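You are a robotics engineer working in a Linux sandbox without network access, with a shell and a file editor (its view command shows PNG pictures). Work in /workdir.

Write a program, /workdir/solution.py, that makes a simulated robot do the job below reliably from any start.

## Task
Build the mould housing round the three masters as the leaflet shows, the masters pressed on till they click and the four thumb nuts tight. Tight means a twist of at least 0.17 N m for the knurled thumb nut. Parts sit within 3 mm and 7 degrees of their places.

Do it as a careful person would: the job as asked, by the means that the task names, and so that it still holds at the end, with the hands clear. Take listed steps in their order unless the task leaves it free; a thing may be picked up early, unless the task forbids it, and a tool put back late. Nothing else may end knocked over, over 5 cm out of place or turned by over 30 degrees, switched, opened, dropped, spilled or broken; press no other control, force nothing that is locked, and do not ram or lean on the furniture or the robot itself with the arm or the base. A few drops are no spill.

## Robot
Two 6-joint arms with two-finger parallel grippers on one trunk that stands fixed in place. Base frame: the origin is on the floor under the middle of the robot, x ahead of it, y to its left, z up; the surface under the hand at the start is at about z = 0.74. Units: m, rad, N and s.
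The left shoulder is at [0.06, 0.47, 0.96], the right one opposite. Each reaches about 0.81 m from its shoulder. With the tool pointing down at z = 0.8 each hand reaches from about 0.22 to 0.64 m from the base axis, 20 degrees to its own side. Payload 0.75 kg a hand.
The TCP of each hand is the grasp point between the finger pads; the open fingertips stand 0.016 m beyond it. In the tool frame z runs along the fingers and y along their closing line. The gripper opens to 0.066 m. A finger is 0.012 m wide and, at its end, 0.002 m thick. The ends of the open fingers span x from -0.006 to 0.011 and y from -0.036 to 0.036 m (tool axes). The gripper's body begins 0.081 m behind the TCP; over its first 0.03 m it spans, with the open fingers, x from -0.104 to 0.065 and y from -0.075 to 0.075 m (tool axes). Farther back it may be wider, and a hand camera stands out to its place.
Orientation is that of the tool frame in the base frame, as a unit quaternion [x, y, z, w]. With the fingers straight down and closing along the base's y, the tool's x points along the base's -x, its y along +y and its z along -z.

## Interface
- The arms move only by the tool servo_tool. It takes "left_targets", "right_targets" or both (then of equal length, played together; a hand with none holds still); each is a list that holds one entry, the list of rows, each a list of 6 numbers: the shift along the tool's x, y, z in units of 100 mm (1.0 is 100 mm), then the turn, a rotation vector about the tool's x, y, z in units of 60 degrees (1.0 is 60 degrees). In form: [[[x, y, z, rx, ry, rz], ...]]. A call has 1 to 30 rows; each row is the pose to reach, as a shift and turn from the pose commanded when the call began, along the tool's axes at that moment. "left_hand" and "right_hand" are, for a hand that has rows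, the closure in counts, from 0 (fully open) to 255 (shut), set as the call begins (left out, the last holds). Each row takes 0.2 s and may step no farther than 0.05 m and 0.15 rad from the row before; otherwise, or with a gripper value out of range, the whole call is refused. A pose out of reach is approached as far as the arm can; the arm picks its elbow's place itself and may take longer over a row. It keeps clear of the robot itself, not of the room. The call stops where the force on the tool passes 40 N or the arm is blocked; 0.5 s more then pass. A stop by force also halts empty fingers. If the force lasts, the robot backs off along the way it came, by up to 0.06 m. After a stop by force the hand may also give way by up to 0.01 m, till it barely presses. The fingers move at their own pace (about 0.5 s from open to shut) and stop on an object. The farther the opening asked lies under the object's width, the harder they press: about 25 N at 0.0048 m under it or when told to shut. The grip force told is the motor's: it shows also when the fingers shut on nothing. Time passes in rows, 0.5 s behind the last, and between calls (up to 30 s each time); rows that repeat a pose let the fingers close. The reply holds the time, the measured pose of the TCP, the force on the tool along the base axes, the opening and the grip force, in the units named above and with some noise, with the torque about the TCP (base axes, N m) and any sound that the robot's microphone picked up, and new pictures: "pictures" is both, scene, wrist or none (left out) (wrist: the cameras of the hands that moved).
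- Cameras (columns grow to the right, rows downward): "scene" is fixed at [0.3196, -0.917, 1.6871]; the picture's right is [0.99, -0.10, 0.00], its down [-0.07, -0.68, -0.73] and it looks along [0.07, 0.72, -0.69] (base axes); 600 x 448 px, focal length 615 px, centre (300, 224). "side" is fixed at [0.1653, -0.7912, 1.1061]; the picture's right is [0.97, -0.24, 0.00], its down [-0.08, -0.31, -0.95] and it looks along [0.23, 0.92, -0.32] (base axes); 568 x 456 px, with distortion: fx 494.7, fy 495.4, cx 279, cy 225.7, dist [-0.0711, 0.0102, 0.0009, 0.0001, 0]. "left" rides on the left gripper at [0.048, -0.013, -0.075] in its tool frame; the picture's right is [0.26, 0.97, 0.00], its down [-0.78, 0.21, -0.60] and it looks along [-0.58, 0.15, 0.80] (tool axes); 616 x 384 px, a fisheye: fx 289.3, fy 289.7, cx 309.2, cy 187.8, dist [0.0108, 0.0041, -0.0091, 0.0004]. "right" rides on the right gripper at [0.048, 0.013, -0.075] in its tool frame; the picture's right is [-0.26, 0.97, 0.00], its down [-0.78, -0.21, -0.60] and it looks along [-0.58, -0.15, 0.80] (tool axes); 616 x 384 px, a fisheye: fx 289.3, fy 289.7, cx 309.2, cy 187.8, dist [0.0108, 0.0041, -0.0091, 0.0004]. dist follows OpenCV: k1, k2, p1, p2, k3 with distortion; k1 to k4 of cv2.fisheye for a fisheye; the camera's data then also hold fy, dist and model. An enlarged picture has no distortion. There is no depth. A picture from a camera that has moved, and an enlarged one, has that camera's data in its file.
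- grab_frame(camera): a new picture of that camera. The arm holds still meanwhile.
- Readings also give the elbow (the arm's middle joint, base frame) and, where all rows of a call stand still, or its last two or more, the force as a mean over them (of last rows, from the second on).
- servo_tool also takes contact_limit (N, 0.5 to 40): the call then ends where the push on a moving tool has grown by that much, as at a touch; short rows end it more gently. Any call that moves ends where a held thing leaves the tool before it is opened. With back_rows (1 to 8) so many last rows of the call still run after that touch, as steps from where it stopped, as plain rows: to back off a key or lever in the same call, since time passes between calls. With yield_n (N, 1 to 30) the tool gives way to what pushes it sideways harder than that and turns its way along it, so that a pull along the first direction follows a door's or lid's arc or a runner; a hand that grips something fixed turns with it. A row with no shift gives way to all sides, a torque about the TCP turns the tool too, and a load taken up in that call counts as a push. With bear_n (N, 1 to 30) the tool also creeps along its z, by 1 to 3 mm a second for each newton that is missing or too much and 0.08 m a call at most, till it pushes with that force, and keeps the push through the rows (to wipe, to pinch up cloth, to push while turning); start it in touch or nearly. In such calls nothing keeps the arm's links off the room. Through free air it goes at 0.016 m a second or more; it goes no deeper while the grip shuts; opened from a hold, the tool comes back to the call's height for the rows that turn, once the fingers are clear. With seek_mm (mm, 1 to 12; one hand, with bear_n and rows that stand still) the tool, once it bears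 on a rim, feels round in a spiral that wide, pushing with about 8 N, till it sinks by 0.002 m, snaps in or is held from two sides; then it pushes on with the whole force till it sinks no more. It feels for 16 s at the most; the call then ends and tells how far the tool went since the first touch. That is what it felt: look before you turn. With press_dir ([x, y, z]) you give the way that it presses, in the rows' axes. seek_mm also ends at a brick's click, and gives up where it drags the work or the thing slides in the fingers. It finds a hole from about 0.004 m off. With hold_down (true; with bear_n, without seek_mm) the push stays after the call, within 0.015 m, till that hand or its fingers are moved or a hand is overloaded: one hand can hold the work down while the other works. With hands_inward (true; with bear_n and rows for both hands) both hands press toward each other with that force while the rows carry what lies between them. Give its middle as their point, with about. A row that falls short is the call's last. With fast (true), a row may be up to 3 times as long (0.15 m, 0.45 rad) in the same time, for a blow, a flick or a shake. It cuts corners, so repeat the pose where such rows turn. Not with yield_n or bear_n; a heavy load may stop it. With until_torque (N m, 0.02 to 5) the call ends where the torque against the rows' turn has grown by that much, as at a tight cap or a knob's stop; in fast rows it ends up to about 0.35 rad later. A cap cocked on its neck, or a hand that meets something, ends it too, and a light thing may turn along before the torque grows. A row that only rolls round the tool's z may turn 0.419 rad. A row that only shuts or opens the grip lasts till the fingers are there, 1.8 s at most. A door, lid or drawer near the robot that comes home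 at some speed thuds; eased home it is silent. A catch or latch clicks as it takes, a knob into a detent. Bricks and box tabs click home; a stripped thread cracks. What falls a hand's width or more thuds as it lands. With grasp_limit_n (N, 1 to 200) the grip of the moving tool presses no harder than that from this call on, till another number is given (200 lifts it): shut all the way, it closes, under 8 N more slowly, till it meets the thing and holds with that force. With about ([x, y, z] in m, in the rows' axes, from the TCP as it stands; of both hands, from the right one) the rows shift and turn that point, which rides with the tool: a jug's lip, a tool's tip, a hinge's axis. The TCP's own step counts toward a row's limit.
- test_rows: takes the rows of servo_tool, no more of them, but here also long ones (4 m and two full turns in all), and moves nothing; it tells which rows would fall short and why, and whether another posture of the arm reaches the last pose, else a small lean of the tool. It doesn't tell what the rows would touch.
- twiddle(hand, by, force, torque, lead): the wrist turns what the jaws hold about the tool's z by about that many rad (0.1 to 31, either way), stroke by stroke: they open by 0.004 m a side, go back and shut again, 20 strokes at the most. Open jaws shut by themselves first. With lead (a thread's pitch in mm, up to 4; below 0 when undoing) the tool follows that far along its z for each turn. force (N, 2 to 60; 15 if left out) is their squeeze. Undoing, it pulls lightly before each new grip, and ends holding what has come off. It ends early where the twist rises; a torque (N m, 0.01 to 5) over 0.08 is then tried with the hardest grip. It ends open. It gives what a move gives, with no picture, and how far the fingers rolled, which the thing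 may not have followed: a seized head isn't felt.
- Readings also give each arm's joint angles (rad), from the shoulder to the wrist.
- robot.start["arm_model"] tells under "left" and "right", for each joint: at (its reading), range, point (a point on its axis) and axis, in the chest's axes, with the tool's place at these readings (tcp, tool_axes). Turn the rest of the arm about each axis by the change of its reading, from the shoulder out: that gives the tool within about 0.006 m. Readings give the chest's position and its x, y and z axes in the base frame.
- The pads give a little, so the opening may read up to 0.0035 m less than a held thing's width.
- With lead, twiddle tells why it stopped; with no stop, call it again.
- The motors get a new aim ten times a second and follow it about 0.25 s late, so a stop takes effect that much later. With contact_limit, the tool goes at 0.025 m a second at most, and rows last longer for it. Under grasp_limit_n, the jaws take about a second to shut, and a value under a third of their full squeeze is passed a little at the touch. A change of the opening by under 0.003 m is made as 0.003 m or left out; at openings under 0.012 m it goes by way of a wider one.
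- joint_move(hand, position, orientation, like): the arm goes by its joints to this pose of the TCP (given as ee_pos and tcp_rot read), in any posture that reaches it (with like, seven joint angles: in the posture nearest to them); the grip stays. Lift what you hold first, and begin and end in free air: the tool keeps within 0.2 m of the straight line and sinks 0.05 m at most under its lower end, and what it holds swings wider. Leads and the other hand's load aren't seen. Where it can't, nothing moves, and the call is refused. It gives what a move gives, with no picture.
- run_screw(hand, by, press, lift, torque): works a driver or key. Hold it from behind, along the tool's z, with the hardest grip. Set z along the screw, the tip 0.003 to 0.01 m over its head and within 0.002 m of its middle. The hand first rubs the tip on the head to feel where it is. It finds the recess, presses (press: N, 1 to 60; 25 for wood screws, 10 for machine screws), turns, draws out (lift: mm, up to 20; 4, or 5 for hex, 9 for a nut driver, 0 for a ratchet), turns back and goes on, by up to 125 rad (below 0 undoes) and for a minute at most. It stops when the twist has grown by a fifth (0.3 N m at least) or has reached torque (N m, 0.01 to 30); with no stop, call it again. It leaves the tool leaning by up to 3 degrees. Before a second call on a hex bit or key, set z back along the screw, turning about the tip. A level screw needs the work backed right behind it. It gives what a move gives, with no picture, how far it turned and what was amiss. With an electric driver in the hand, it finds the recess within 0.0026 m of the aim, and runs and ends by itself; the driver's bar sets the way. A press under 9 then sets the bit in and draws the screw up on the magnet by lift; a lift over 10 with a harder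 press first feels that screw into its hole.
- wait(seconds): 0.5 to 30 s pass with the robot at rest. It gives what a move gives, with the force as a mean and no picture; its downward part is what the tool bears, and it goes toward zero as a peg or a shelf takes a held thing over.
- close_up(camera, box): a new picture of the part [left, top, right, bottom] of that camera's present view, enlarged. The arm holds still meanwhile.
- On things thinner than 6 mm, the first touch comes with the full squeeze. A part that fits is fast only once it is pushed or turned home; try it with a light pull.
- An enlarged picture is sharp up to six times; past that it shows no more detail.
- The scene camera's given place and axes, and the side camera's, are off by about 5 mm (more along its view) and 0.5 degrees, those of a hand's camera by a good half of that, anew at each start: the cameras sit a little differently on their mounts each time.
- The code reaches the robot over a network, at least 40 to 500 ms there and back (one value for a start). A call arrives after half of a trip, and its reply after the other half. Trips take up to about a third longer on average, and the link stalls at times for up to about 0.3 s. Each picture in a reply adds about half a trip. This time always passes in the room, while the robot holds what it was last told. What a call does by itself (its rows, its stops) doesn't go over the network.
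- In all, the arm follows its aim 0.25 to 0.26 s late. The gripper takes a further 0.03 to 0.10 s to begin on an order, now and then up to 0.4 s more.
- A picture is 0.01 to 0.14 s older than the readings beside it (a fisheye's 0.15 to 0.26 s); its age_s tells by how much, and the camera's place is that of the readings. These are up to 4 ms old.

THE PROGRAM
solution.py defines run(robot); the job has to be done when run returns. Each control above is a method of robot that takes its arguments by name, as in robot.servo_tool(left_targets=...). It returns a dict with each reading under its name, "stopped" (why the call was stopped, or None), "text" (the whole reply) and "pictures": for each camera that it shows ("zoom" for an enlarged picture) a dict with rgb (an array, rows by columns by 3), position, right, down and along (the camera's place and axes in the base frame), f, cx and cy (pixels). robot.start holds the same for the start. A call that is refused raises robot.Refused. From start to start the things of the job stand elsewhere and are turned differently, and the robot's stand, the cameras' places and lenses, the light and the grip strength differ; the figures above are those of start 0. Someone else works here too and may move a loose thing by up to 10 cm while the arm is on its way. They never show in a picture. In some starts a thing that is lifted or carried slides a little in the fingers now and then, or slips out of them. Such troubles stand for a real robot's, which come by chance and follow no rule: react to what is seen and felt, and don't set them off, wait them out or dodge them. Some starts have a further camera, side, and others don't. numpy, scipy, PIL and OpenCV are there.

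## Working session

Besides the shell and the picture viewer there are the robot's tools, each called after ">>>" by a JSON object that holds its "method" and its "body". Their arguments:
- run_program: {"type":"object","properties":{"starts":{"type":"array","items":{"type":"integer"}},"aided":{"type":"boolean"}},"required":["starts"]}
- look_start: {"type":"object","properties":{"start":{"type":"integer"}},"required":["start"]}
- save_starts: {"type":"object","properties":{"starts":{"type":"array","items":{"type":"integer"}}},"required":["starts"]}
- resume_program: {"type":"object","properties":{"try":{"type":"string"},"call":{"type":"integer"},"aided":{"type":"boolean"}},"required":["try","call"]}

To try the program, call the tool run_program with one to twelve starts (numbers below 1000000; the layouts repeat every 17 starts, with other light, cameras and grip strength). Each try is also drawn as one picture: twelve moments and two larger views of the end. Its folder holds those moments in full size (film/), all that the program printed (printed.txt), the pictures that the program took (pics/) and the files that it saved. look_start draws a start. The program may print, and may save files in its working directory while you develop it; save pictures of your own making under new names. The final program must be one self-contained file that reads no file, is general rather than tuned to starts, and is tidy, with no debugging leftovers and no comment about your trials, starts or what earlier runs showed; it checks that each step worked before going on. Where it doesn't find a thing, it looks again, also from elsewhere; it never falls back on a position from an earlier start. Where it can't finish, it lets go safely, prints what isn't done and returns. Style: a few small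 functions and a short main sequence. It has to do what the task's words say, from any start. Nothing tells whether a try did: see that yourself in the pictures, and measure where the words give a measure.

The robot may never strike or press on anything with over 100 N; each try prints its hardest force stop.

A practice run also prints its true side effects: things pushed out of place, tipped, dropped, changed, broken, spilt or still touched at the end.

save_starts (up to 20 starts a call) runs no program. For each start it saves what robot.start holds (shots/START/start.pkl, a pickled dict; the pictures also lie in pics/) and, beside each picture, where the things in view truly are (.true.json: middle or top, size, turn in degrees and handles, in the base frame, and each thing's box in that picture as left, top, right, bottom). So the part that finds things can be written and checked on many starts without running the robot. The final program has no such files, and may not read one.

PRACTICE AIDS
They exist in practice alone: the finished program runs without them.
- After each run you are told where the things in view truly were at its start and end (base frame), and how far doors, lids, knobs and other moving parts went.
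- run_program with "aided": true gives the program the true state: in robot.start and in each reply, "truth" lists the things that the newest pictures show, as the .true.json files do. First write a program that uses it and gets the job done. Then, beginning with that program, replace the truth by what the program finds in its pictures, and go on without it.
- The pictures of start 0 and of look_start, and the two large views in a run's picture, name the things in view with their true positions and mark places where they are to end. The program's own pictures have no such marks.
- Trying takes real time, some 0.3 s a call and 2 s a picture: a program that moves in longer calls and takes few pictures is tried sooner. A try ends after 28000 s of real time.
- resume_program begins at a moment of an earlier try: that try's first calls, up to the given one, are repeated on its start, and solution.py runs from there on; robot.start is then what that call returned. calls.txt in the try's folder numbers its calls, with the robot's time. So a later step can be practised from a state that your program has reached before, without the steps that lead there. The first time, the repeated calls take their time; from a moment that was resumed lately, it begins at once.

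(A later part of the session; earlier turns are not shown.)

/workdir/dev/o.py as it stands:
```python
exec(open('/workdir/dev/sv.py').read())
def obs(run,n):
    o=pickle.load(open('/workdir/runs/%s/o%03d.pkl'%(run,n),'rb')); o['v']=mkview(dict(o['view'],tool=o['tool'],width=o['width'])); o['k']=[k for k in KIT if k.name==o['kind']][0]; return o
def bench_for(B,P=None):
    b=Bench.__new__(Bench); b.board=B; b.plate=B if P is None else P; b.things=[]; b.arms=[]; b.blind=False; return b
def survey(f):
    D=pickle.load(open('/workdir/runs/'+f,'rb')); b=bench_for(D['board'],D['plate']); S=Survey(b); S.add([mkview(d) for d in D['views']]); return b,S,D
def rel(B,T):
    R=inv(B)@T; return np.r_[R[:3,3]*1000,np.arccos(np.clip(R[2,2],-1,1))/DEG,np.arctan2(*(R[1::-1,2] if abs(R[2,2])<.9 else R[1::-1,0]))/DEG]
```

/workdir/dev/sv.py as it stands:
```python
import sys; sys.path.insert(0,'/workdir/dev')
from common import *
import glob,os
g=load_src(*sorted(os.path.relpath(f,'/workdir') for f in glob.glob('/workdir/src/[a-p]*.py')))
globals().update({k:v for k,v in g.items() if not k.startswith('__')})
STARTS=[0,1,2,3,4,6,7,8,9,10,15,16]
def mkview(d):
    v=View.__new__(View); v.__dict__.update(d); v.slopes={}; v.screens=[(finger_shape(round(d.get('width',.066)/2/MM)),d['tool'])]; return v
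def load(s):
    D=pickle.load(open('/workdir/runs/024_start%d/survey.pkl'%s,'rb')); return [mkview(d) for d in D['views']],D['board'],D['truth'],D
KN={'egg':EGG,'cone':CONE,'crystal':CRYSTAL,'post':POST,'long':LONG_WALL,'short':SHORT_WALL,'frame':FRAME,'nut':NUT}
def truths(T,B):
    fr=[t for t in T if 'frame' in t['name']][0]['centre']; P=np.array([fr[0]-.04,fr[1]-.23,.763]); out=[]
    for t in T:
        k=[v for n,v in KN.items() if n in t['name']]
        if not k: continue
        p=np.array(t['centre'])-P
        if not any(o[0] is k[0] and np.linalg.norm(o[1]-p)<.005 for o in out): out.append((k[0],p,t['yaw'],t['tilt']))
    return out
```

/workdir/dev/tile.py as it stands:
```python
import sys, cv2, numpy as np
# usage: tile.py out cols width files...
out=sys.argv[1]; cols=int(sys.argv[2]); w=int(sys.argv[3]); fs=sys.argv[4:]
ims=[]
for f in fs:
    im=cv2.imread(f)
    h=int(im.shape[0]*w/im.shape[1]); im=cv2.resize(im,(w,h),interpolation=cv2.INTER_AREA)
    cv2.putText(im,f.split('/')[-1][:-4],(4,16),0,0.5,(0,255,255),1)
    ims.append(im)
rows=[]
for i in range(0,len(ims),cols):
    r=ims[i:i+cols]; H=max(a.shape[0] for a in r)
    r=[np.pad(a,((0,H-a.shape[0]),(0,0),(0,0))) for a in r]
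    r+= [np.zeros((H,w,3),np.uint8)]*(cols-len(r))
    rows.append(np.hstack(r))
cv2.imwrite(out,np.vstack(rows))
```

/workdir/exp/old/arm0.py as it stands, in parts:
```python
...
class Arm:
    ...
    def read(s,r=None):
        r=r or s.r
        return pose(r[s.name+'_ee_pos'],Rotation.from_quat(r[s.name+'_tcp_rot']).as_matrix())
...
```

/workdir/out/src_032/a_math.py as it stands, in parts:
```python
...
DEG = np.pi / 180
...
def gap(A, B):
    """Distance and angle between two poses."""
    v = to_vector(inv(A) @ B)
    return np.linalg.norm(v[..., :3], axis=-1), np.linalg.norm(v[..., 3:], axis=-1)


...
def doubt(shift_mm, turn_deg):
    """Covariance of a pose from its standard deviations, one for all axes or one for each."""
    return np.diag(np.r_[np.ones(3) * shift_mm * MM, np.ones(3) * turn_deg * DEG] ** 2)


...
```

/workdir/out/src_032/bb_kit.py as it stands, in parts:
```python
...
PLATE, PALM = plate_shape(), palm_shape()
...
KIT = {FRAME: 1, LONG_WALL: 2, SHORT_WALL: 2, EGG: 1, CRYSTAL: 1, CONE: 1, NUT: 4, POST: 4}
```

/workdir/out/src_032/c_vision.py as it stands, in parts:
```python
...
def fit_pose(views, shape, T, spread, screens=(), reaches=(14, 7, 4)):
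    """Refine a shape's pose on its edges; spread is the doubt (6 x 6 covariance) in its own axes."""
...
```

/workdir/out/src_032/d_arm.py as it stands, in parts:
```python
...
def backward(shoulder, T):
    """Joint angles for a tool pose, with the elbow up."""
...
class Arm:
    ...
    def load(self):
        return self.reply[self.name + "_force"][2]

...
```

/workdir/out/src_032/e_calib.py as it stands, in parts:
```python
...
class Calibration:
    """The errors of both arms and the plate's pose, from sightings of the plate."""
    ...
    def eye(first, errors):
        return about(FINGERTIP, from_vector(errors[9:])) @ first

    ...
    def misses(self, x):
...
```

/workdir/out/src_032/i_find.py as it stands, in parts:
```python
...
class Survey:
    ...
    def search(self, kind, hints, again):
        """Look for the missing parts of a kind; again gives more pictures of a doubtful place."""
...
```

View /workdir/out/t.jpg

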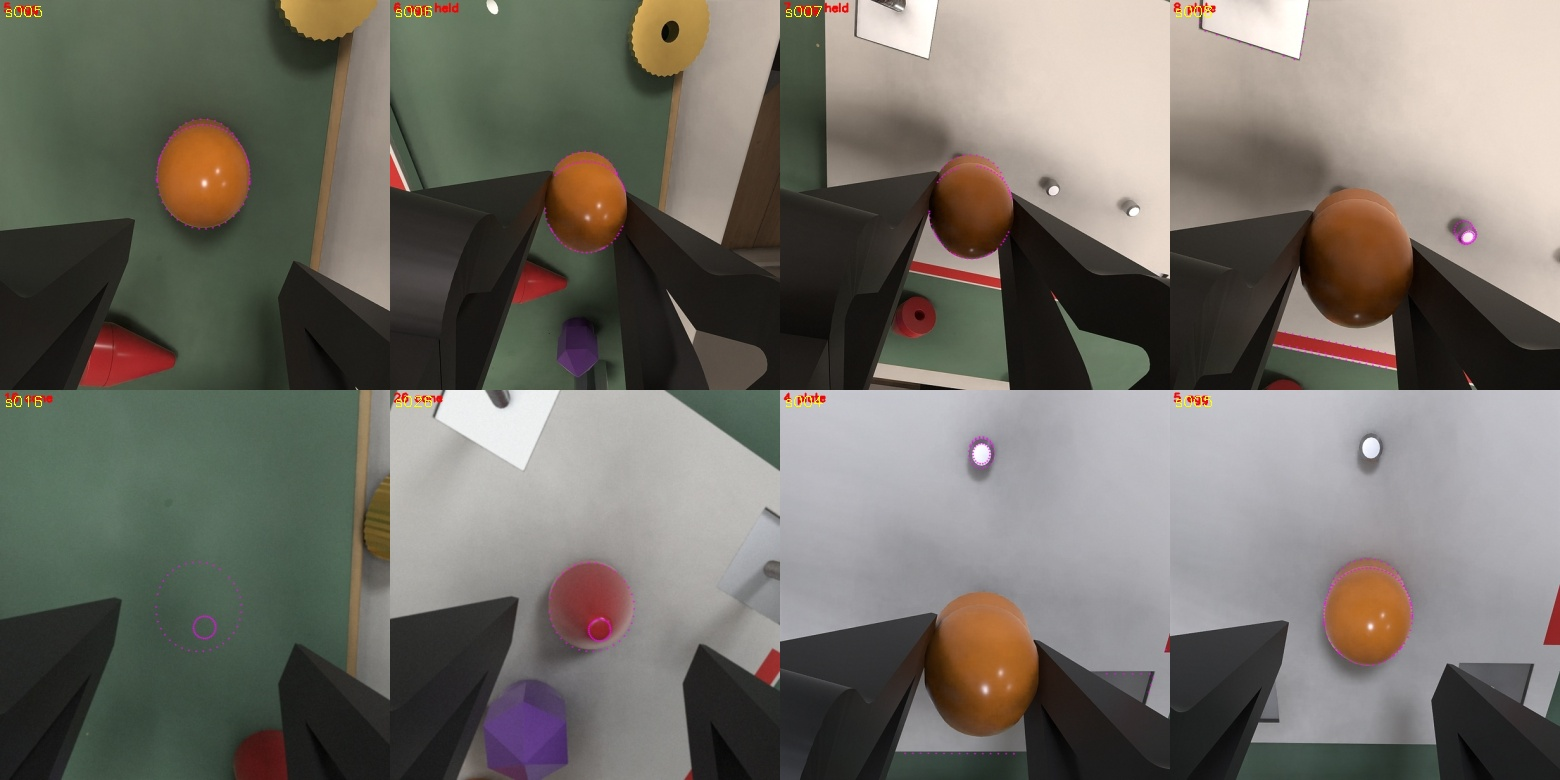

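```bash
cd /workdir; grep -H "res " runs/03[02]_start*/log.txt | sed 's/runs.//; s/.log.txt//' | cut -c1-110; cat > out/x1.py <<'E'
exec(open('/workdir/dev/o.py').read())
import types
np.set_printoptions(precision=1,suppress=True,linewidth=200)
for run in sys.argv[1:]:
    S=pickle.load(open('/workdir/runs/%s/state0.pkl'%run,'rb')); x,eyes,sight=S['cal']
    arms=[types.SimpleNamespace(shoulder=np.array([.06,.47*s,.96]),eye=e) for s,e in zip((1,-1),eyes)]
    C=Calibration(arms,np.eye(4)); C.x,C.eyes,C.sightings=x,eyes,sight
    m=C.misses(x); print(run,x[:3]*1000); print(' priors',m[:15],'\n       ',m[15:30],m[30]); print(' norms',np.linalg.norm(m[31:].reshape(-1,6),axis=1),[len(s) for s in sight])
    for e,s in zip(eyes,(1,-1)): print('  eye',e[:3,3]*1000)
E
python3 out/x1.py 032_start57 030_start40 032_start49 032_start48
```

```text
030_start34:[70 118] plate [469.4  40.8 763.2   0.    0.    0.1] res 0.72
030_start35:[68 133] plate [468.9  39.6 762.5   0.    0.   -0.1] res 0.60
030_start36:[71 133] plate [520.3 138.7 762.7   0.    0.   -0.3] res 0.53
030_start37:[68 149] plate [521.7  34.9 760.5   0.    0.   -0.3] res 1.04
030_start38:[78 185] plate [468.9  91.  762.2   0.    0.    0.5] res 1.02
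030_start40:[71 130] plate [464.6  41.3 760.8   0.    0.   -0.1] res 1.41
030_start41:[69 127] plate [468.5  43.9 762.1   0.    0.    0.1] res 0.55
030_start42:[69 147] plate [473.7  41.6 763.2   0.    0.   -0.1] res 0.66
030_start43:[77 144] plate [473.5  43.4 762.    0.    0.    0. ] res 0.93
030_start44:[69 124] plate [573.3  82.  761.5   0.    0.   -0.7] res 0.68
030_start45:[69 141] plate [477.9  32.6 763.8   0.    0.   -0.9] res 5.13
030_start50:[94 175] plate [571.4  93.  762.4   0.    0.    0.2] res 0.70
032_start46:[100 202] plate [473.5  84.6 762.6   0.    0.   -0.2] res 0.92
032_start47:[69 125] plate [476.8  36.3 762.5   0.    0.   -0.6] res 0.68
032_start48:[70 142] plate [472.3  91.  762.8   0.    0.   -0. ] res 0.87
032_start49:[70 120] plate [471.1  41.4 762.4   0.    0.   -0.1] res 0.83
032_start51:[70 121] plate [469.7  41.2 763.8   0.    0.    0.1] res 0.66
032_start53:[79 159] plate [520.4 138.9 763.    0.    0.   -0.4] res 0.85
032_start54:[75 154] plate [521.4  35.2 760.8   0.    0.   -0.3] res 1.08
032_start56:[107 189] plate [472.4  37.3 762.9   0.    0.   -0.5] res 0.88
032_start57:[87 171] plate [464.7  41.8 760.6   0.    0.   -0.1] res 1.72
032_start61:[69 148] plate [573.   81.9 762.5   0.    0.   -0.6] res 0.47
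032_start62:[90 176] plate [476.7  34.  763.4   0.    0.   -1. ] res 15.88
032_start67:[69 146] plate [571.4  93.1 762.2   0.    0.    0.1] res 0.75
032_start57 [464.7  41.8 760.6]
 priors [-0.2  0.5 -0.4  1.3  1.5 -1.8  0.  -0.3  0.1  0.3 -0.7  0.6  0.8  0.4 -0.2] 
        [ 0.4  0.2 -0.1 -0.9  0.8 -0.7 -0.   0.3  0.  -0.3  1.1  0.4  0.2 -0.4 -0.2] -0.47893326149905935
 norms [ 1.9  3.5  3.4  2.4  3.1  3.  12.1  2.2  1.4  7.5  2.5  0.5  1.5  2.5  1.3  2.6] [8, 8]
  eye [ 47.5 -13.1 -76.9]
  eye [ 46.7  10.9 -70.5]
030_start40 [464.6  41.3 760.8]
 priors [-0.2  0.5 -0.5  1.2  1.5 -1.6  0.  -0.3  0.3  0.1 -0.5  0.5  0.3  0.2 -0.1] 
        [ 0.3  0.1 -0.1 -0.9  0.8 -0.7 -0.   0.3 -0.2  0.1  0.8 -0.2 -0.4 -0.2 -0.2] -0.43627175136062846
 norms [2.3 2.4 5.7 2.7 4.3 3.3 1.8 9.1 0.8 2.  1.3 1.1 1.7 2.2 1.  2.7] [8, 8]
  eye [ 47.9 -13.5 -74.9]
  eye [ 47.5   9.5 -77. ]
032_start49 [471.1  41.4 762.4]
 priors [-0.   0.1  0.1  0.8  0.1 -0.7 -0.  -0.7  0.4 -0.1  0.8 -0.2 -0.8 -0.5 -0.2] 
        [-0.3  0.1 -0.1  0.7  0.2 -0.9  0.   0.7 -0.3 -0.4  0.2 -0.1  0.7  0.2 -0.2] -0.11247910759912827
 norms [2.9 2.9 2.6 2.4 2.5 2.  2.5 1.4 1.4 1.5 1.9 2.  1.2 0.9 0.8 2. ] [8, 8]
  eye [ 52.  -13.3 -74.5]
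  eye [ 47.9  10.8 -76.7]
032_start48 [472.3  91.  762.8]
 priors [ 0.5  0.  -0.2 -1.3  0.3  0.6 -0.   0.7 -0.7 -2.4  0.3 -0.6  0.2 -0.2  0. ] 
        [-1.1 -0.2  0.4  2.8 -0.1 -2.4  0.  -0.7  0.7 -0.1 -0.4  0.9  0.4  0.9 -0.3] -0.035153571840185194
 norms [1.7 1.5 1.4 2.3 1.5 1.9 1.1 1.2 2.1 5.4 1.3 3.  1.6 1.9 2.  1. ] [8, 8]
  eye [ 44.8 -13.  -75.9]
  eye [ 44.   13.  -69.8]
```

```bash
cd /workdir; cat > out/x1.py <<'E'
exec(open('/workdir/dev/o.py').read())
import glob,re
np.set_printoptions(precision=1,suppress=True,linewidth=200)
for run in sys.argv[1:]:
    print('##',run)
    for f in sorted(glob.glob('/workdir/runs/%s/o*.pkl'%run)):
        n=int(f[-7:-4]); o=obs(run,n)
        if o['held'] or o['kind'] not in('egg','cone','crystal','post') or gap(o['T'],o['plate'])[0]>.1: continue
        K={k.name:k for k in KIT}; cov=[(K[a].shape,T) for a,T in o['things']]+[(o['k'].shape,o['T'])]
        fit=fit_pose([o['v']],PLATE,o['plate'],doubt((3,3,4),(.05,.05,.7)),cov,(24,14,7,4))
        print(n,o['kind'],'L' if o['v'].read is not None and backward(np.array([.06,.47,.96]),o['tool'])[0]<0 and 0 else '',rel(o['plate'],o['T']),'plate free z',rel(o['plate'],fit.T),'%.2f'%fit.support,fit.count,'lean %.0f'%(np.arccos(-o['tool'][2,2])/DEG))
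E
python3 out/x1.py 032_start57 032_start54 032_start49 032_start48
```

```text
## 032_start57
5 egg  [-0.6 41.5 13.7  0.  75.1] plate free z [-0.8  0.5 -0.8  0.  -0.1] 0.88 103 lean 1
15 crystal  [  0.7  -0.3  18.    0.2 -61. ] plate free z [ 0.7 -0.5 -0.5  0.  -0.1] 0.92 50 lean 14
20 cone  [ -0.2 -39.6  18.2   0.1 105. ] plate free z [ 0.4  0.1 -0.9  0.  -0.3] 0.89 69 lean 13
25 post  [ 45.9 -74.6  21.1   0.1  -0.2] plate free z [ 0.   0.6  0.2  0.1 -0.1] 0.84 127 lean 30
30 post  [ 45.8  74.3  19.9   0.5 179.7] plate free z [ 0.   0.1 -0.2  0.  -0.1] 0.88 130 lean 15
35 post  [-44.9 -75.3  20.3   0.4  90.1] plate free z [-0.5  0.5  0.3  0.   0. ] 0.84 153 lean 15
40 post  [-44.2  74.6  20.3   0.4  89.8] plate free z [-0.1 -0.1 -0.2  0.  -0.1] 0.85 179 lean 50
## 032_start54
5 egg  [  0.4  40.3  15.    0.1 -45.2] plate free z [-0.5  1.   0.5  0.   0.5] 0.80 135 lean 13
14 crystal  [ -0.    0.2  18.1   0.2 119.7] plate free z [ 0.3  0.4  1.2  0.  -0.3] 0.68 52 lean 15
23 cone  [ -1.8 -38.6  16.8   0.1 -75.7] plate free z [-2.3  2.5  0.   0.  -0. ] 0.92 127 lean 29
28 post  [ 45.5 -75.7  21.    0.1 -90.2] plate free z [-0.   0.4  0.1  0.  -0.3] 0.78 125 lean 39
33 post  [ 46.2  74.1  19.8   0.4 179.6] plate free z [-0.1 -0.  -0.3  0.  -0.4] 0.80 109 lean 40
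38 post  [ -43.9  -76.7   21.3    0.4 -179.9] plate free z [ 0.2 -1.   0.9  0.  -0. ] 0.84 160 lean 50
43 post  [ -44.2   74.1   20.     0.5 -180. ] plate free z [-0.1 -0.3  0.2  0.  -0. ] 0.85 163 lean 47
## 032_start49
13 egg  [  0.2  40.7  14.9   0.2 105.5] plate free z [ 0.2 -0.2 -0.3  0.  -0.1] 0.81 147 lean 1
22 crystal  [  0.2  -0.1  18.5   0.1 -59.9] plate free z [ 0.5 -0.5 -0.3  0.   0.1] 0.81 60 lean 14
29 cone  [ -0.3 -39.4  18.3   0.1 105. ] plate free z [ 0.3  0.1  0.3  0.  -0.1] 0.87 61 lean 16
34 post  [  45.4  -74.6   20.1    0.3 -179.7] plate free z [ 0.1  0.1 -0.1  0.   0.1] 0.88 129 lean 30
39 post  [  46.1   73.6   20.7    0.3 -179.8] plate free z [ 0.5 -0.8  1.4  0.   0. ] 0.85 125 lean 15
44 post  [-45.4 -75.6  22.3   0.6  89.9] plate free z [ 0.3 -0.3  2.5  0.   0. ] 0.82 150 lean 16
49 post  [-44.3  74.3  20.9   0.2  89.9] plate free z [-0.2 -0.4  0.3  0.  -0.2] 0.75 145 lean 1
## 032_start48
30 egg  [  0.7  39.9  14.8   0.1 -74.8] plate free z [ 0.2  0.4 -0.1  0.   0. ] 0.79 168 lean 2
43 crystal  [-0.1 -0.2 18.6  0.3 60. ] plate free z [-0.4 -0.2  3.3  0.  -0. ] 0.75 48 lean 0
52 cone  [ -0.1 -39.3  18.3   0.  105. ] plate free z [ 0.5  0.2  0.2  0.  -0.1] 0.91 58 lean 11
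57 post  [ 46.3 -75.6  20.4   0.3  89.8] plate free z [0.6 0.1 0.3 0.  0. ] 0.90 118 lean 30
64 post  [  46.2   74.7   20.7    0.2 -180. ] plate free z [ 0.3 -0.1 -1.3  0.  -0. ] 0.81 155 lean 2
69 post  [-44.  -76.1  20.7   0.3  90.4] plate free z [ 0.5 -0.4  1.   0.   0. ] 0.87 152 lean 14
74 post  [-43.9  74.9  20.4   0.5  90.4] plate free z [ 0.5 -0.   0.1  0.  -0. ] 0.86 184 lean 40
```

```bash
cd /workdir; awk -F'[][ ]' '$2>=2130 && $2<=2300' runs/032_start48/log.txt | cut -c1-130 | head -36; r=runs/032_start48; n=$(awk -F'[][ ]+' '$2>=2236 && $2<=2262 && $5=="plate" {print $4}' $r/log.txt | head -2); echo $n
```

```text
[2130 2730]    190 nut held fit [ -96.4 -316.2   30.6    0.9  119. ] sup 0.60 59 change [-0.6  0.1 -0.8  0.4  1.3 -0. ]
[2130 2730]    seat right lean 14 [-45.  -75.   62.1]
[2132 2734]    191 nut held fit [ -59.7  -83.5   84.5    0.3 -149.1] sup 0.70 59 change [-0.   0.   0.3  0.  -0.2  0. ]
[2133 2734]    192 byframe [  -3.2   -4.4   48.2    0.1 -179.4] sup 0.89 79
[2133 2734]    193 plate [-2.6 -5.3  0.1  0.   0.7] sup 0.85 86
[2146 2748]     gate h 2.9 stray 0.45 load -2.3 w 22.3
[2153 2755]     end h 2.8 stray 0.21 load -2.7 w 22.3
[2154 2755]    194 byframe [  -4.4   -4.7   48.2    0.1 -179.7] sup 0.66 84
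[2154 2755]    195 plate [-6.4 -5.6  0.1  0.   0.3] sup 0.67 101
[2155 2755]    196 nut held fit [ -48.4  -81.    63.     0.8 -149.3] sup 0.69 56 change [ 1.3 -0.2 -2.2 -0.2 -0.4  0. ]
[2165 2764]    197 nut held fit [ -66.3  -86.9   81.     0.4 -149.3] sup 0.67 56 change [-0.3  0.  -0.1 -0.3  0.5 -0. ]
[2166 2764]    198 byframe [  -3.8   -6.2   48.2    0.1 -179.5] sup 0.10 87
[2166 2764]    199 plate [-6.1 -5.3  0.1  0.   0.1] sup 0.03 130
[2166 2764] TROUBLE track_plate:1647 < look_at_slot:1652 < insert:1782 < carry:2059 < seat:2074 < fill:2091 < persist:2137 the bas
[2176 2782]    200 nut held fit [-156.7 -186.1   13.5    0.2  -58.9] sup 0.65 56 change [ 0.  -0.  -0.3  0.1  0.2  0. ]
[2188 2794]    201 nut  fit [-154.6 -183.5   -4.2    0.9  -59.1] sup 0.70 71 change [-0.1 -0.1  1.3 -0.7 -0.6 -0. ]
[2221 2858]    202 byframe [-19.2 -16.4  48.2   0.1 176.5] sup 0.65 1314
[2221 2858]    203 plate [-18.6 -17.4   0.1   0.   -3.9] sup 0.72 1088
[2221 2858] STOCK 12 views; missing [] cpu 118
[2221 2858]    nut [-153, -185, -6, 0, 1]; nut [130, -169, -17, 0, -1]
[2221 2858]  plan nut [-153. -185.   -6.    0.    1.]  cost 0.9 right angle 15 w 25 cpu 118
[2223 2867]    204 nut  fit [-155.  -183.2   -4.4    0.3    1. ] sup 0.69 87 change [-2.   2.2  1.1  0.   0.3  0.5]
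[2235 2879]    205 nut held fit [-154.4 -184.1   29.8    0.1  -13.9] sup 0.68 60 change [ 0.9  0.  -0.3  0.3 -0.4  0. ]
[2235 2879]    seat right lean 14 [-45.  -75.   62.1]
[2237 2883]    206 nut held fit [-65.3 -85.2  86.2   1.   56. ] sup 0.75 60 change [-0.3  0.   0.2 -0.3  0.8 -0. ]
[2238 2883]    207 byframe [-19.7 -16.4  48.2   0.1 176.5] sup 0.53 185
[2238 2883]    208 plate [-18.7 -17.8   0.1   0.   -3.8] sup 0.88 250
[2247 2893]     gate h 4.6 stray 0.32 load 1.2 w 22.2
[2264 2909]     end h 1.1 stray 1.75 load -0.8 w 22.2
[2265 2909]    209 byframe [-21.3 -16.7  48.2   0.1 175.7] sup 0.63 145
[2265 2909]    210 plate [-19.6 -18.    0.1   0.   -3.8] sup 0.77 211
[2266 2909]    211 nut held fit [-70.4 -90.8  64.    1.   56.4] sup 0.69 59 change [-0.8  0.2  0.3 -0.   1.5 -0. ]
[2271 2914]    212 nut held fit [-66.5 -84.9  84.4   1.2  55.5] sup 0.78 59 change [ 0.5 -0.1 -0.5 -0.3 -0.7 -0. ]
[2272 2914]    213 byframe [-22.7 -17.8  48.3   0.1 175.7] sup 0.59 186
[2272 2914]    214 plate [-21.  -19.1   0.1   0.   -4.1] sup 0.88 248
[2283 2925]     gate h 5.9 stray 0.33 load -0.1 w 22.2
208
```

```bash
cd /workdir; awk -F'[][ ]' '$2>=2272 && $2<=2330' runs/032_start48/log.txt | cut -c1-130 | head -16; r=runs/032_start48; python3 dev/tile.py out/t.jpg 3 520 $r/s193.jpg $r/s195.jpg $r/s196.jpg $r/s214.jpg $r/s216.jpg $r/s217.jpg
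```

```text
[2272 2914]    213 byframe [-22.7 -17.8  48.3   0.1 175.7] sup 0.59 186
[2272 2914]    214 plate [-21.  -19.1   0.1   0.   -4.1] sup 0.88 248
[2283 2925]     gate h 5.9 stray 0.33 load -0.1 w 22.2
[2302 2943]     end h 2.6 stray 0.76 load 1.9 w 22.2
[2303 2943]    215 byframe [-23.3 -17.8  48.3   0.1 175.5] sup 0.58 146
[2303 2943]    216 plate [-21.4 -19.3   0.1   0.   -3.9] sup 0.77 222
[2304 2943]    217 nut held fit [-75.6 -90.3  65.4   0.1  55.9] sup 0.71 59 change [-0.4  0.1  0.5  0.1  0.2  0. ]
[2309 2948]    218 nut held fit [-71.5 -85.   83.7   0.6  55.5] sup 0.75 59 change [ 0.4 -0.1 -0.4 -0.4 -0.3 -0. ]
[2310 2948]    219 byframe [-23.  -17.8  48.3   0.1 175.7] sup 0.60 176
[2310 2948]    220 plate [-21.  -19.    0.1   0.   -4.1] sup 0.88 241
[2321 2960]     gate h 5.9 stray 0.31 load -0.4 w 22.2
```

View /workdir/out/t.jpg

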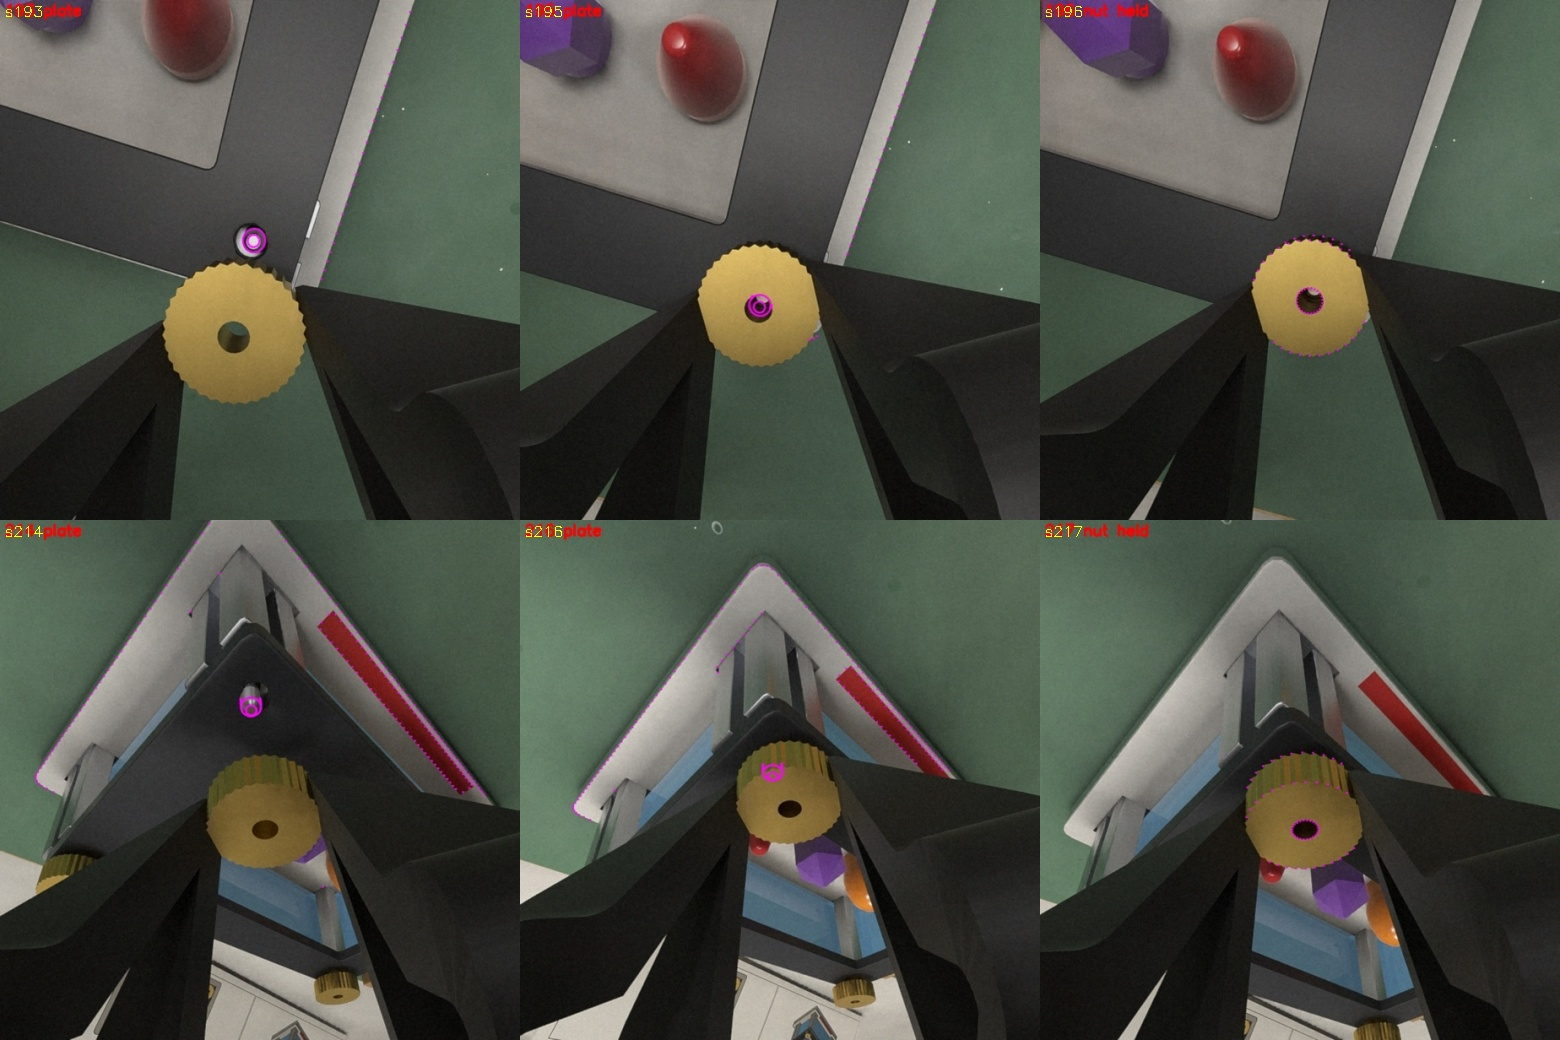

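```bash
cd /workdir; awk -F'[][]' '($2>=2283 && $2<=2303) || ($2>=2146 && $2<=2164)' runs/032_start48/steps.txt | cut -c1-100; awk -F'[][]' '$2>=1098+8 && $2<=1122' runs/032_start51/steps.txt | cut -c1-100
```

```text
[2146] r dz 0.0 h 2.9 miss [0.4 0.2] rot [ 0.2  0.1 -0.2] load -2.3 w 22.3
[2147] r dz -1.5 h 2.8 miss [0.3 0.2] rot [-0.1  0.3 -0. ] load -1.6 w 22.3
[2148] r dz -1.5 h 2.8 miss [0.2 0.2] rot [-0.1  0.3 -0. ] load -0.7 w 22.3
[2149] r dz -1.5 h 2.8 miss [0.2 0.1] rot [-0.2  0.2 -0.2] load 1.6 w 22.3
[2150] r dz -1.5 h 2.8 miss [0.3 0.1] rot [-0.1  0.2 -0.2] load 3.5 w 22.3
[2151] r dz -1.5 h 2.8 miss [0.3 0.1] rot [-0.1  0.2 -0.2] load 4.4 w 22.3
[2152] r dz -1.5 h 2.8 miss [0.3 0.2] rot [-0.   0.2 -0.1] load 6.0 w 22.3
[2153] r dz 11.0 h 2.8 miss [ 0.2 -0.1] rot [-0.2  0.2 -0.1] load -2.7 w 22.3
[2156] r dz 4.5 h 3.0 miss [-1.5 -2.3] rot [-0.8  0.6  0. ] load -4.9 w 22.3
[2157] r dz 4.5 h 2.8 miss [-3.1 -4.7] rot [-1.7  1.1  0.1] load -3.9 w 22.2
[2158] r dz 4.5 h 2.7 miss [-3.1 -4.7] rot [-1.7  1.1  0.1] load -5.3 w 22.2
[2159] r dz 4.5 h 2.8 miss [-3.  -4.7] rot [-1.7  1.1  0.1] load -7.6 w 22.2
[2160] r dz 4.5 h 3.6 miss [-3.2 -4.6] rot [-1.5  1.2  0.2] load -7.8 w 22.2
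[2161] r dz 4.5 h 4.0 miss [-2.8 -4.6] rot [-1.6  1.   0.1] load -9.8 w 22.2
[2162] r dz 4.5 h 4.6 miss [-2.  -4.2] rot [-1.5  1.   0. ] load -8.8 w 22.2
[2163] r dz 4.5 h 9.7 miss [-0.2 -1.2] rot [-0.8  0.7 -0.1] load -10.1 w 22.3
[2283] r dz 0.0 h 5.9 miss [-0.1 -0.3] rot [0.4 0.1 0.1] load -0.1 w 22.2
[2284] r dz -1.5 h 6.2 miss [0.1 0.2] rot [ 0.5 -0.   0.1] load -1.2 w 22.2
[2285] r dz -1.5 h 6.2 miss [0.5 0.8] rot [ 0.5 -0.1  0.2] load 0.8 w 22.2
[2286] r dz 0.0 h 6.3 miss [1.1 0.6] rot [ 0.6 -0.2  0. ] load -0.1 w 22.2
[2287] r dz 0.0 h 6.2 miss [1.  0.7] rot [ 0.6 -0.2  0. ] load 1.3 w 22.2
[2288] r dz 0.0 h 5.1 miss [-0.1 -0.8] rot [ 0.2  0.1 -0.1] load -0.5 w 22.2
[2289] r dz 0.0 h 5.0 miss [-0.4 -1.1] rot [ 0.2  0.1 -0.1] load 0.2 w 22.2
[2290] r dz 0.0 h 5.8 miss [1.  1.4] rot [ 0.7 -0.3 -0.2] load 1.1 w 22.2
[2291] r dz 0.0 h 5.4 miss [0.  0.5] rot [ 0.5 -0.  -0.2] load 1.0 w 22.2
[2292] r dz -1.5 h 5.2 miss [0.1 0.8] rot [ 0.5 -0.1 -0.2] load 1.0 w 22.2
[2293] r dz -1.5 h 4.6 miss [-0.4 -0.9] rot [ 0.  -0.2  0. ] load 1.1 w 22.2
[2294] r dz 0.0 h 4.4 miss [-0.9 -0.8] rot [ 0.   0.1 -0.1] load 1.1 w 22.2
[2295] r dz 0.0 h 4.3 miss [-0.5 -0.5] rot [ 0.1 -0.2  0. ] load 0.0 w 22.2
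[2296] r dz -1.5 h 4.6 miss [-0.   2.2] rot [ 0.7 -0.3  0.1] load 1.6 w 22.2
[2297] r dz -1.5 h 3.0 miss [0.6 1.4] rot [ 0.5 -0.4  0.2] load 1.2 w 22.2
[2298] r dz -1.5 h 2.4 miss [0.8 1.5] rot [ 0.5 -0.6  0.3] load 4.2 w 22.2
[2299] r dz -1.5 h 2.4 miss [0.8 1.6] rot [ 0.5 -0.6  0.3] load 3.8 w 22.2
[2300] r dz -1.5 h 2.4 miss [0.8 1.5] rot [ 0.6 -0.7  0.3] load 6.5 w 22.2
[2301] r dz -1.5 h 2.6 miss [1.  1.8] rot [ 0.7 -0.7  0.2] load 9.7 w 22.2
[2302] r dz 8.0 h 2.6 miss [0.2 0.7] rot [ 0.4 -0.5  0.2] load 1.9 w 22.2
[1107] l dz -2.0 h 10.2 miss [ 1.  -0.9] rot [-0.2  0.   0.1] load 1.7 w 22.1
[1108] l dz -2.0 h 8.5 miss [ 1.6 -1.5] rot [-0.4 -0.   0.4] load 2.1 w 22.1
[1109] l dz -2.0 h 3.3 miss [ 0.2 -0.2] rot [ 0.2  0.4 -0.2] load 0.6 w 22.4
[1110] l dz -1.5 h 2.2 miss [ 0.3 -0.1] rot [ 0.4  0.5 -0.1] load 1.4 w 22.1
[1111] l dz -1.5 h 2.1 miss [ 0.3 -0.1] rot [ 0.4  0.5 -0.1] load 3.2 w 22.1
[1112] l dz -1.5 h 2.1 miss [ 0.3 -0.1] rot [ 0.4  0.5 -0.1] load 4.9 w 22.1
[1113] l dz -1.5 h 2.1 miss [ 0.4 -0.2] rot [ 0.4  0.5 -0.1] load 5.4 w 22.1
[1114] l dz -1.5 h 2.1 miss [ 0.5 -0.3] rot [ 0.3  0.4 -0. ] load 7.7 w 22.1
[1115] l dz 8.0 h 2.2 miss [ 0.3 -0.1] rot [ 0.3  0.5 -0.2] load 1.7 w 22.1
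[1118] l dz 8.0 h 2.2 miss [ 0.3 -0.1] rot [0.3 0.8 0.3] load -3.8 w 22.1
[1119] l dz 4.5 h 2.7 miss [-0.8  0.6] rot [0.7 1.  0.2] load -6.6 w 22.1
[1120] l dz 4.5 h 4.5 miss [-3.9  1.7] rot [ 1.1  1.8 -0.4] load -5.0 w 22.1
[1121] l dz 4.5 h 10.5 miss [-2.   0.9] rot [0.8 1.2 0. ] load -4.8 w 22.1
```

```bash
cd /workdir; awk -F'[][]' '($2>=935 && $2<=993)' runs/032_start54/steps.txt | cut -c1-125; awk -F'[][ ]' '$2>=930 && $2<=993' runs/032_start54/log.txt | cut -c1-260
```

```text
[935] r dz -1.5 h 4.7 miss [0.6 0.3] rot [ 0.5 -0.4  0. ] load 1.6 w 22.0
[936] r dz -1.5 h 3.0 miss [0.4 0.1] rot [ 0.3 -0.3 -0.1] load 1.3 w 22.0
[937] r dz -1.5 h 0.6 miss [ 0.2 -0.5] rot [ 0.  -0.2 -0. ] load 2.1 w 22.4
[938] r dz -1.5 h -0.8 miss [ 0.1 -1. ] rot [ 0.  -0.2 -0. ] load 2.9 w 22.0
[939] r dz -1.5 h -0.8 miss [ 0.1 -0.9] rot [ 0.  -0.2 -0. ] load 4.0 w 22.0
[940] r dz -1.5 h -0.9 miss [ 0.2 -0.7] rot [ 0.2 -0.1  0. ] load 5.0 w 22.0
[941] r dz -1.5 h -1.0 miss [ 0.3 -0.7] rot [ 0.2 -0.1  0. ] load 6.0 w 22.0
[942] r dz -1.5 h -1.1 miss [ 0.4 -0.6] rot [ 0.3 -0.1 -0.1] load 7.4 w 22.0
[943] r dz 8.0 h -0.8 miss [ 0.2 -0.8] rot [ 0.3 -0.1 -0.1] load 2.2 w 22.0
[947] r dz 8.0 h 1.4 miss [-1.6 -1.4] rot [-0.5  0.5  0.1] load -1.4 w 35.3
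[948] r dz 8.0 h 3.9 miss [-0.9 -1.4] rot [-0.6  0.4  0.1] load -3.8 w 35.3
[949] r dz 4.5 h 7.3 miss [-1.1 -1.1] rot [-0.5  0.4  0. ] load -3.3 w 35.3
[961] r dz -4.0 h 6.3 miss [-1.1  1.8] rot [-0.3 -0.1  0.4] load 1.9 w 38.1
[962] r dz -4.0 h 3.2 miss [-1.1  2.2] rot [-0.1 -0.   0.3] load 2.8 w 38.1
[963] r dz -2.7 h 2.4 miss [0.9 2. ] rot [ 0.1 -0.4 -0.1] load 3.0 w 38.1
[964] r dz -1.9 h -0.4 miss [0.1 1. ] rot [-0.  -0.3 -0.2] load 2.0 w 38.1
[966]     regrip h -2.5 stray 1.57 load 0.5 w 38.1
[967]    turn 105 at 105 [ 1.5  1.6  0.2  0.6 -0.7  0.4] Mv 0.17 w 22.0 ff 33 F [-5.8 -9.2 -0.3] hold 26
[968]     regrip h -2.4 stray 1.53 load 0.8 w 38.1
[969]    turn 210 at 105 [ 0.3  0.6 -0.5  0.5 -0.2  0.6] Mv 0.18 w 23.4 ff 32 F [-7.4 -9.4 -0.6] hold 27
[970]     regrip h -0.5 stray 0.55 load 0.7 w 37.4
[971]    turn 315 at 105 [ 2.3  2.9  3.9  1.  -0.7  0.3] Mv 0.22 w 23.8 ff 33 F [-4.6 -8.1  0.4] hold 26
[973]     regrip h -0.9 stray 1.91 load 1.2 w 37.8
[974]    turn 420 at 105 [ 1.7  0.6 -0.7  0.4 -0.5 -0.1] Mv 0.10 w 22.4 ff 32 F [-5.6 -8.7  0. ] hold 27
[975]     regrip h -2.8 stray 3.89 load 1.9 w 38.1
[976] r dz 0.0 h -3.8 miss [0.5 0.7] rot [-0.  -0.4  0.1] load 0.8 w 38.1
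[977]    turn 525 at 105 [ 0.5  2.7 -0.4  0.5 -0.4  0.7] Mv 0.19 w 22.0 ff 33 F [-6.  -7.9  0.6] hold 26
[978]     regrip h -2.5 stray 2.37 load 1.6 w 38.1
[979] r dz 0.0 h -1.3 miss [0.1 0.7] rot [ 0.1 -0.6  0.6] load 1.1 w 38.1
[980]    turn 630 at 105 [ 3.   2.   1.6  0.8 -0.7  0.6] Mv 0.19 w 22.4 ff 33 F [-5.1 -7.2  0.4] hold 27
[982]     regrip h -3.8 stray 3.24 load 1.2 w 38.1
[983] r dz 8.0 h 1.5 miss [-1.3  0.6] rot [-0.  -0.4  0.5] load 0.0 w 38.1
[984]    turn 735 at 105 [ 4.   5.1 10.3  1.2 -1.6  0.7] Mv 0.23 w 23.4 ff 33 F [-3.3 -5.7  4.2] hold 26
[985]     regrip h -3.5 stray 3.11 load 0.4 w 38.5
[986] r dz 8.0 h 0.2 miss [-1.   0.1] rot [-0.2  0.1  0.4] load 0.7 w 38.5
[987]    turn 840 at 105 [ 1.3  2.2  0.2  0.4 -0.6  0.5] Mv 0.20 w 23.8 ff 32 F [-4.  -7.7  1.8] hold 27
[988]     regrip h -6.0 stray 2.97 load 1.4 w 37.8
[989] r dz 8.0 h 5.4 miss [-0.2  1. ] rot [-0.1 -0.1  0.6] load 0.2 w 37.8
[990] r dz -3.0 h -9.3 miss [-1.5 -0.9] rot [-0.5  0.6  0.2] load 0.9 w 37.8
[991]    turn 945 at 105 [ 0.5  4.7  2.7  1.  -0.8  0.2] Mv 0.29 w 23.4 ff 33 F [-11.6 -17.6  -1. ] hold 30
[943 1146]     end h -0.8 stray 0.84 load 2.2 w 22.0
[944 1146]    80 byframe [ -1.4   1.5  47.6   0.2 179.9] sup 0.50 113
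[944 1146]    81 plate [-2.5  2.  -0.   0.  -0.1] sup 0.73 105
[945 1146]    82 nut held fit [ 42.2 -73.6  62.3   0.9  44.9] sup 0.81 57 change [ 0.2  0.3  1.2 -0.4  1.   0. ]
[951 1152]    83 byframe [ -1.7   1.6  47.6   0.2 179.9] sup 0.59 81
[951 1152]    84 plate [-2.3  2.1 -0.   0.  -0.1] sup 0.91 18
[952 1152]    85 nut  fit [ 42.8 -73.2  62.2   0.4  45.2] sup 0.69 88 change [-0.  -0.2  0.1  0.1  0.4  0.3]
[957 1163]     hold h 4.4 stray 2.45 load 24.5 w 0.0
[958 1163]    86 byframe [ -0.2   1.2  47.6   0.2 179.7] sup 0.63 85
[958 1163]    87 plate [-1.6  2.4 -0.   0.  -0.3] sup 0.82 15
[959 1163]    88 nut  fit [ 43.  -73.   62.2   0.6  45. ] sup 0.73 89 change [-0.1  0.1 -0.1  0.1  0.3  0. ]
[966 1172]    89 nut  fit [ 43.9 -72.8  64.5   0.4  45. ] sup 0.69 94 change [ 0.7 -0.5  2.4  0.1 -0.3 -0. ]
[973 1195]    90 nut  fit [ 44.2 -72.6  63.9   0.3  45. ] sup 0.72 93 change [ 0.3 -0.   0.   0.1 -0.1  0. ]
[982 1221]    91 nut  fit [ 44.6 -72.2  64.3   0.3  45. ] sup 0.70 96 change [ 0.6 -0.   1.2  0.  -0.2  0. ]
[992 1245]    STOP servo_tool stopped in row 1 (right hand): the force on the tool passed its limit at 40 N (the readings are from after the stop); the commanded pose is now the measured one ['stops so far: 1, the hardest at 40 N', 'stopped in row 1 (right han
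[992 1245] TROUBLE move:1923 < regrip:1926 < turn:1940 < tighten:1956 < screw_down:1981 < fill:2098 < persist:2137 the right arm was stopped at the nut
```

```bash
cd /workdir; cat > dev/strokes.py <<'E'
import sys,re,glob,numpy as np
np.set_printoptions(precision=1,suppress=True,linewidth=200)
def nums(s): return np.array([float(x) for x in re.findall(r'-?\d+\.?\d*',s)])
for d in sorted(glob.glob('runs/%s_start*'%sys.argv[1])):
    runs=[];last=1e9;H=[]
    for l in open(d+'/steps.txt'):
        m=re.search(r'regrip h ([-\d.]+) stray ([\d.]+)',l)
        if m: H.append((float(m.group(1)),float(m.group(2))))
        m=re.search(r'\[(\d+)\]\s+turn (\d+) at (\d+) \[(.*?)\].*F \[(.*?)\] hold ([-\d]+)',l)
        if m:
            t=int(m.group(2))
            if t<last: runs.append(dict(n=m.group(1),H=[],E=[],F=[],hold=[],span=0))
            r=runs[-1]; last=t; r['H']+=H; H=[]; r['E'].append(nums(m.group(4))); r['F'].append(nums(m.group(5))); r['hold'].append(int(m.group(6))); r['span']=max(r['span'],int(m.group(3))); r['t']=t
    for r in runs:
        if len(sys.argv)>2 and r['span']>160: continue
        H,E,F=(np.array(r[k]) for k in 'HEF')
        print(d.split('start')[1],'@'+r['n'],'sp',r['span'],'t',r['t'],'regrip h %.1f [%.1f %.1f] stray %.1f/%.1f'%(np.median(H[:,0]),H[:,0].min(),H[:,0].max(),np.median(H[:,1]),H[:,1].max()),'| end dz %.1f [%.1f %.1f] xy %.1f/%.1f'%(np.median(E[:,2]),E[:,2].min(),E[:,2].max(),np.median(np.hypot(*E[:,:2].T)),np.hypot(*E[:,:2].T).max()),'| F %.0f/%.0f'%(np.median(np.linalg.norm(F,axis=1)),np.linalg.norm(F,axis=1).max()),'hold %d-%d'%(min(r['hold']),max(r['hold'])))
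E
python3 dev/strokes.py 032
```

```text
46 @1257 sp 107 t 2344 regrip h -0.6 [-1.5 1.0] stray 0.6/1.4 | end dz -0.4 [-1.1 0.9] xy 1.6/3.0 | F 13/19 hold 27-30
47 @1011 sp 125 t 1375 regrip h -1.3 [-2.9 0.9] stray 1.4/2.8 | end dz -1.5 [-3.4 1.6] xy 0.9/1.7 | F 15/17 hold 26-28
48 @1886 sp 100 t 2308 regrip h 0.6 [-0.8 2.7] stray 1.1/1.7 | end dz -0.2 [-2.8 2.9] xy 1.2/2.6 | F 14/17 hold 24-28
48 @2048 sp 167 t 2295 regrip h 0.5 [-4.1 1.8] stray 1.6/2.9 | end dz 0.3 [-0.8 1.7] xy 0.8/2.1 | F 5/13 hold 23-26
49 @958 sp 125 t 2224 regrip h -0.4 [-1.9 1.5] stray 1.2/2.7 | end dz -0.8 [-1.6 1.5] xy 0.7/1.5 | F 16/20 hold 23-25
49 @1084 sp 167 t 2426 regrip h -0.3 [-4.0 3.2] stray 1.5/2.5 | end dz -0.6 [-3.3 1.7] xy 1.5/4.0 | F 7/19 hold 22-25
49 @1221 sp 167 t 2214 regrip h 0.9 [-4.1 4.6] stray 0.9/1.4 | end dz 0.6 [-1.4 2.6] xy 1.3/4.0 | F 5/17 hold 21-24
49 @1337 sp 167 t 2316 regrip h -0.6 [-1.5 3.4] stray 0.7/3.0 | end dz -0.9 [-1.3 1.8] xy 1.0/2.1 | F 3/9 hold 25-28
51 @1025 sp 128 t 2146 regrip h 0.2 [-2.1 1.9] stray 1.3/2.0 | end dz 0.3 [-1.8 1.7] xy 3.3/5.9 | F 15/18 hold 26-28
53 @1021 sp 52 t 2572 regrip h -0.1 [-1.7 3.2] stray 2.5/4.9 | end dz 0.7 [-4.5 3.6] xy 0.7/2.4 | F 14/23 hold 24-28
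53 @1271 sp 167 t 2266 regrip h 0.2 [-2.4 2.2] stray 0.7/1.6 | end dz 0.0 [-2.1 2.2] xy 1.3/2.3 | F 5/15 hold 23-25
53 @1370 sp 95 t 2370 regrip h 0.0 [-1.3 2.5] stray 2.0/3.1 | end dz 0.9 [-3.2 2.0] xy 0.6/1.3 | F 15/21 hold 23-26
53 @1571 sp 167 t 2449 regrip h 0.2 [-1.4 0.9] stray 0.7/1.7 | end dz -0.2 [-1.3 1.4] xy 1.0/2.3 | F 3/7 hold 23-26
54 @967 sp 105 t 945 regrip h -2.5 [-6.0 -0.5] stray 2.4/3.9 | end dz 0.2 [-0.7 10.3] xy 2.7/6.5 | F 10/21 hold 26-30
56 @1310 sp 128 t 2155 regrip h -0.3 [-2.4 1.5] stray 1.6/2.2 | end dz 0.1 [-2.5 1.9] xy 1.8/4.8 | F 14/17 hold 24-28
56 @1696 sp 167 t 2259 regrip h -0.2 [-2.6 2.4] stray 0.8/2.5 | end dz -0.3 [-2.2 2.6] xy 1.0/3.9 | F 9/15 hold 24-27
56 @1808 sp 167 t 2257 regrip h -0.6 [-3.0 4.9] stray 1.3/2.1 | end dz 0.2 [-2.0 6.0] xy 2.3/3.7 | F 8/15 hold 24-26
57 @934 sp 138 t 412 regrip h -1.8 [-6.7 1.1] stray 2.9/3.3 | end dz 6.9 [-3.5 10.7] xy 3.6/7.0 | F 12/14 hold 21-23
61 @1050 sp 52 t 892 regrip h 2.4 [-3.8 10.1] stray 2.8/4.6 | end dz 1.2 [-4.9 7.2] xy 1.1/7.4 | F 18/28 hold 23-27
62 @1031 sp 140 t 2283 regrip h 0.0 [-2.0 1.5] stray 0.8/1.3 | end dz 0.0 [-2.2 1.7] xy 1.3/3.0 | F 14/18 hold 25-28
62 @1155 sp 167 t 2318 regrip h 0.6 [-3.9 2.8] stray 1.3/2.2 | end dz 0.1 [-1.8 2.2] xy 0.9/2.5 | F 6/18 hold 23-27
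62 @1300 sp 167 t 2211 regrip h -0.1 [-3.2 2.3] stray 1.1/3.0 | end dz 0.9 [-2.2 2.6] xy 1.2/3.1 | F 10/15 hold 27-29
62 @1436 sp 167 t 2282 regrip h 0.5 [-0.9 2.3] stray 0.9/2.0 | end dz 0.5 [-0.7 2.0] xy 1.1/5.0 | F 4/8 hold 25-28
67 @1431 sp 65 t 2015 regrip h 0.0 [-0.9 2.1] stray 1.1/2.1 | end dz 0.5 [-0.9 2.2] xy 0.7/2.2 | F 16/20 hold 23-27
```

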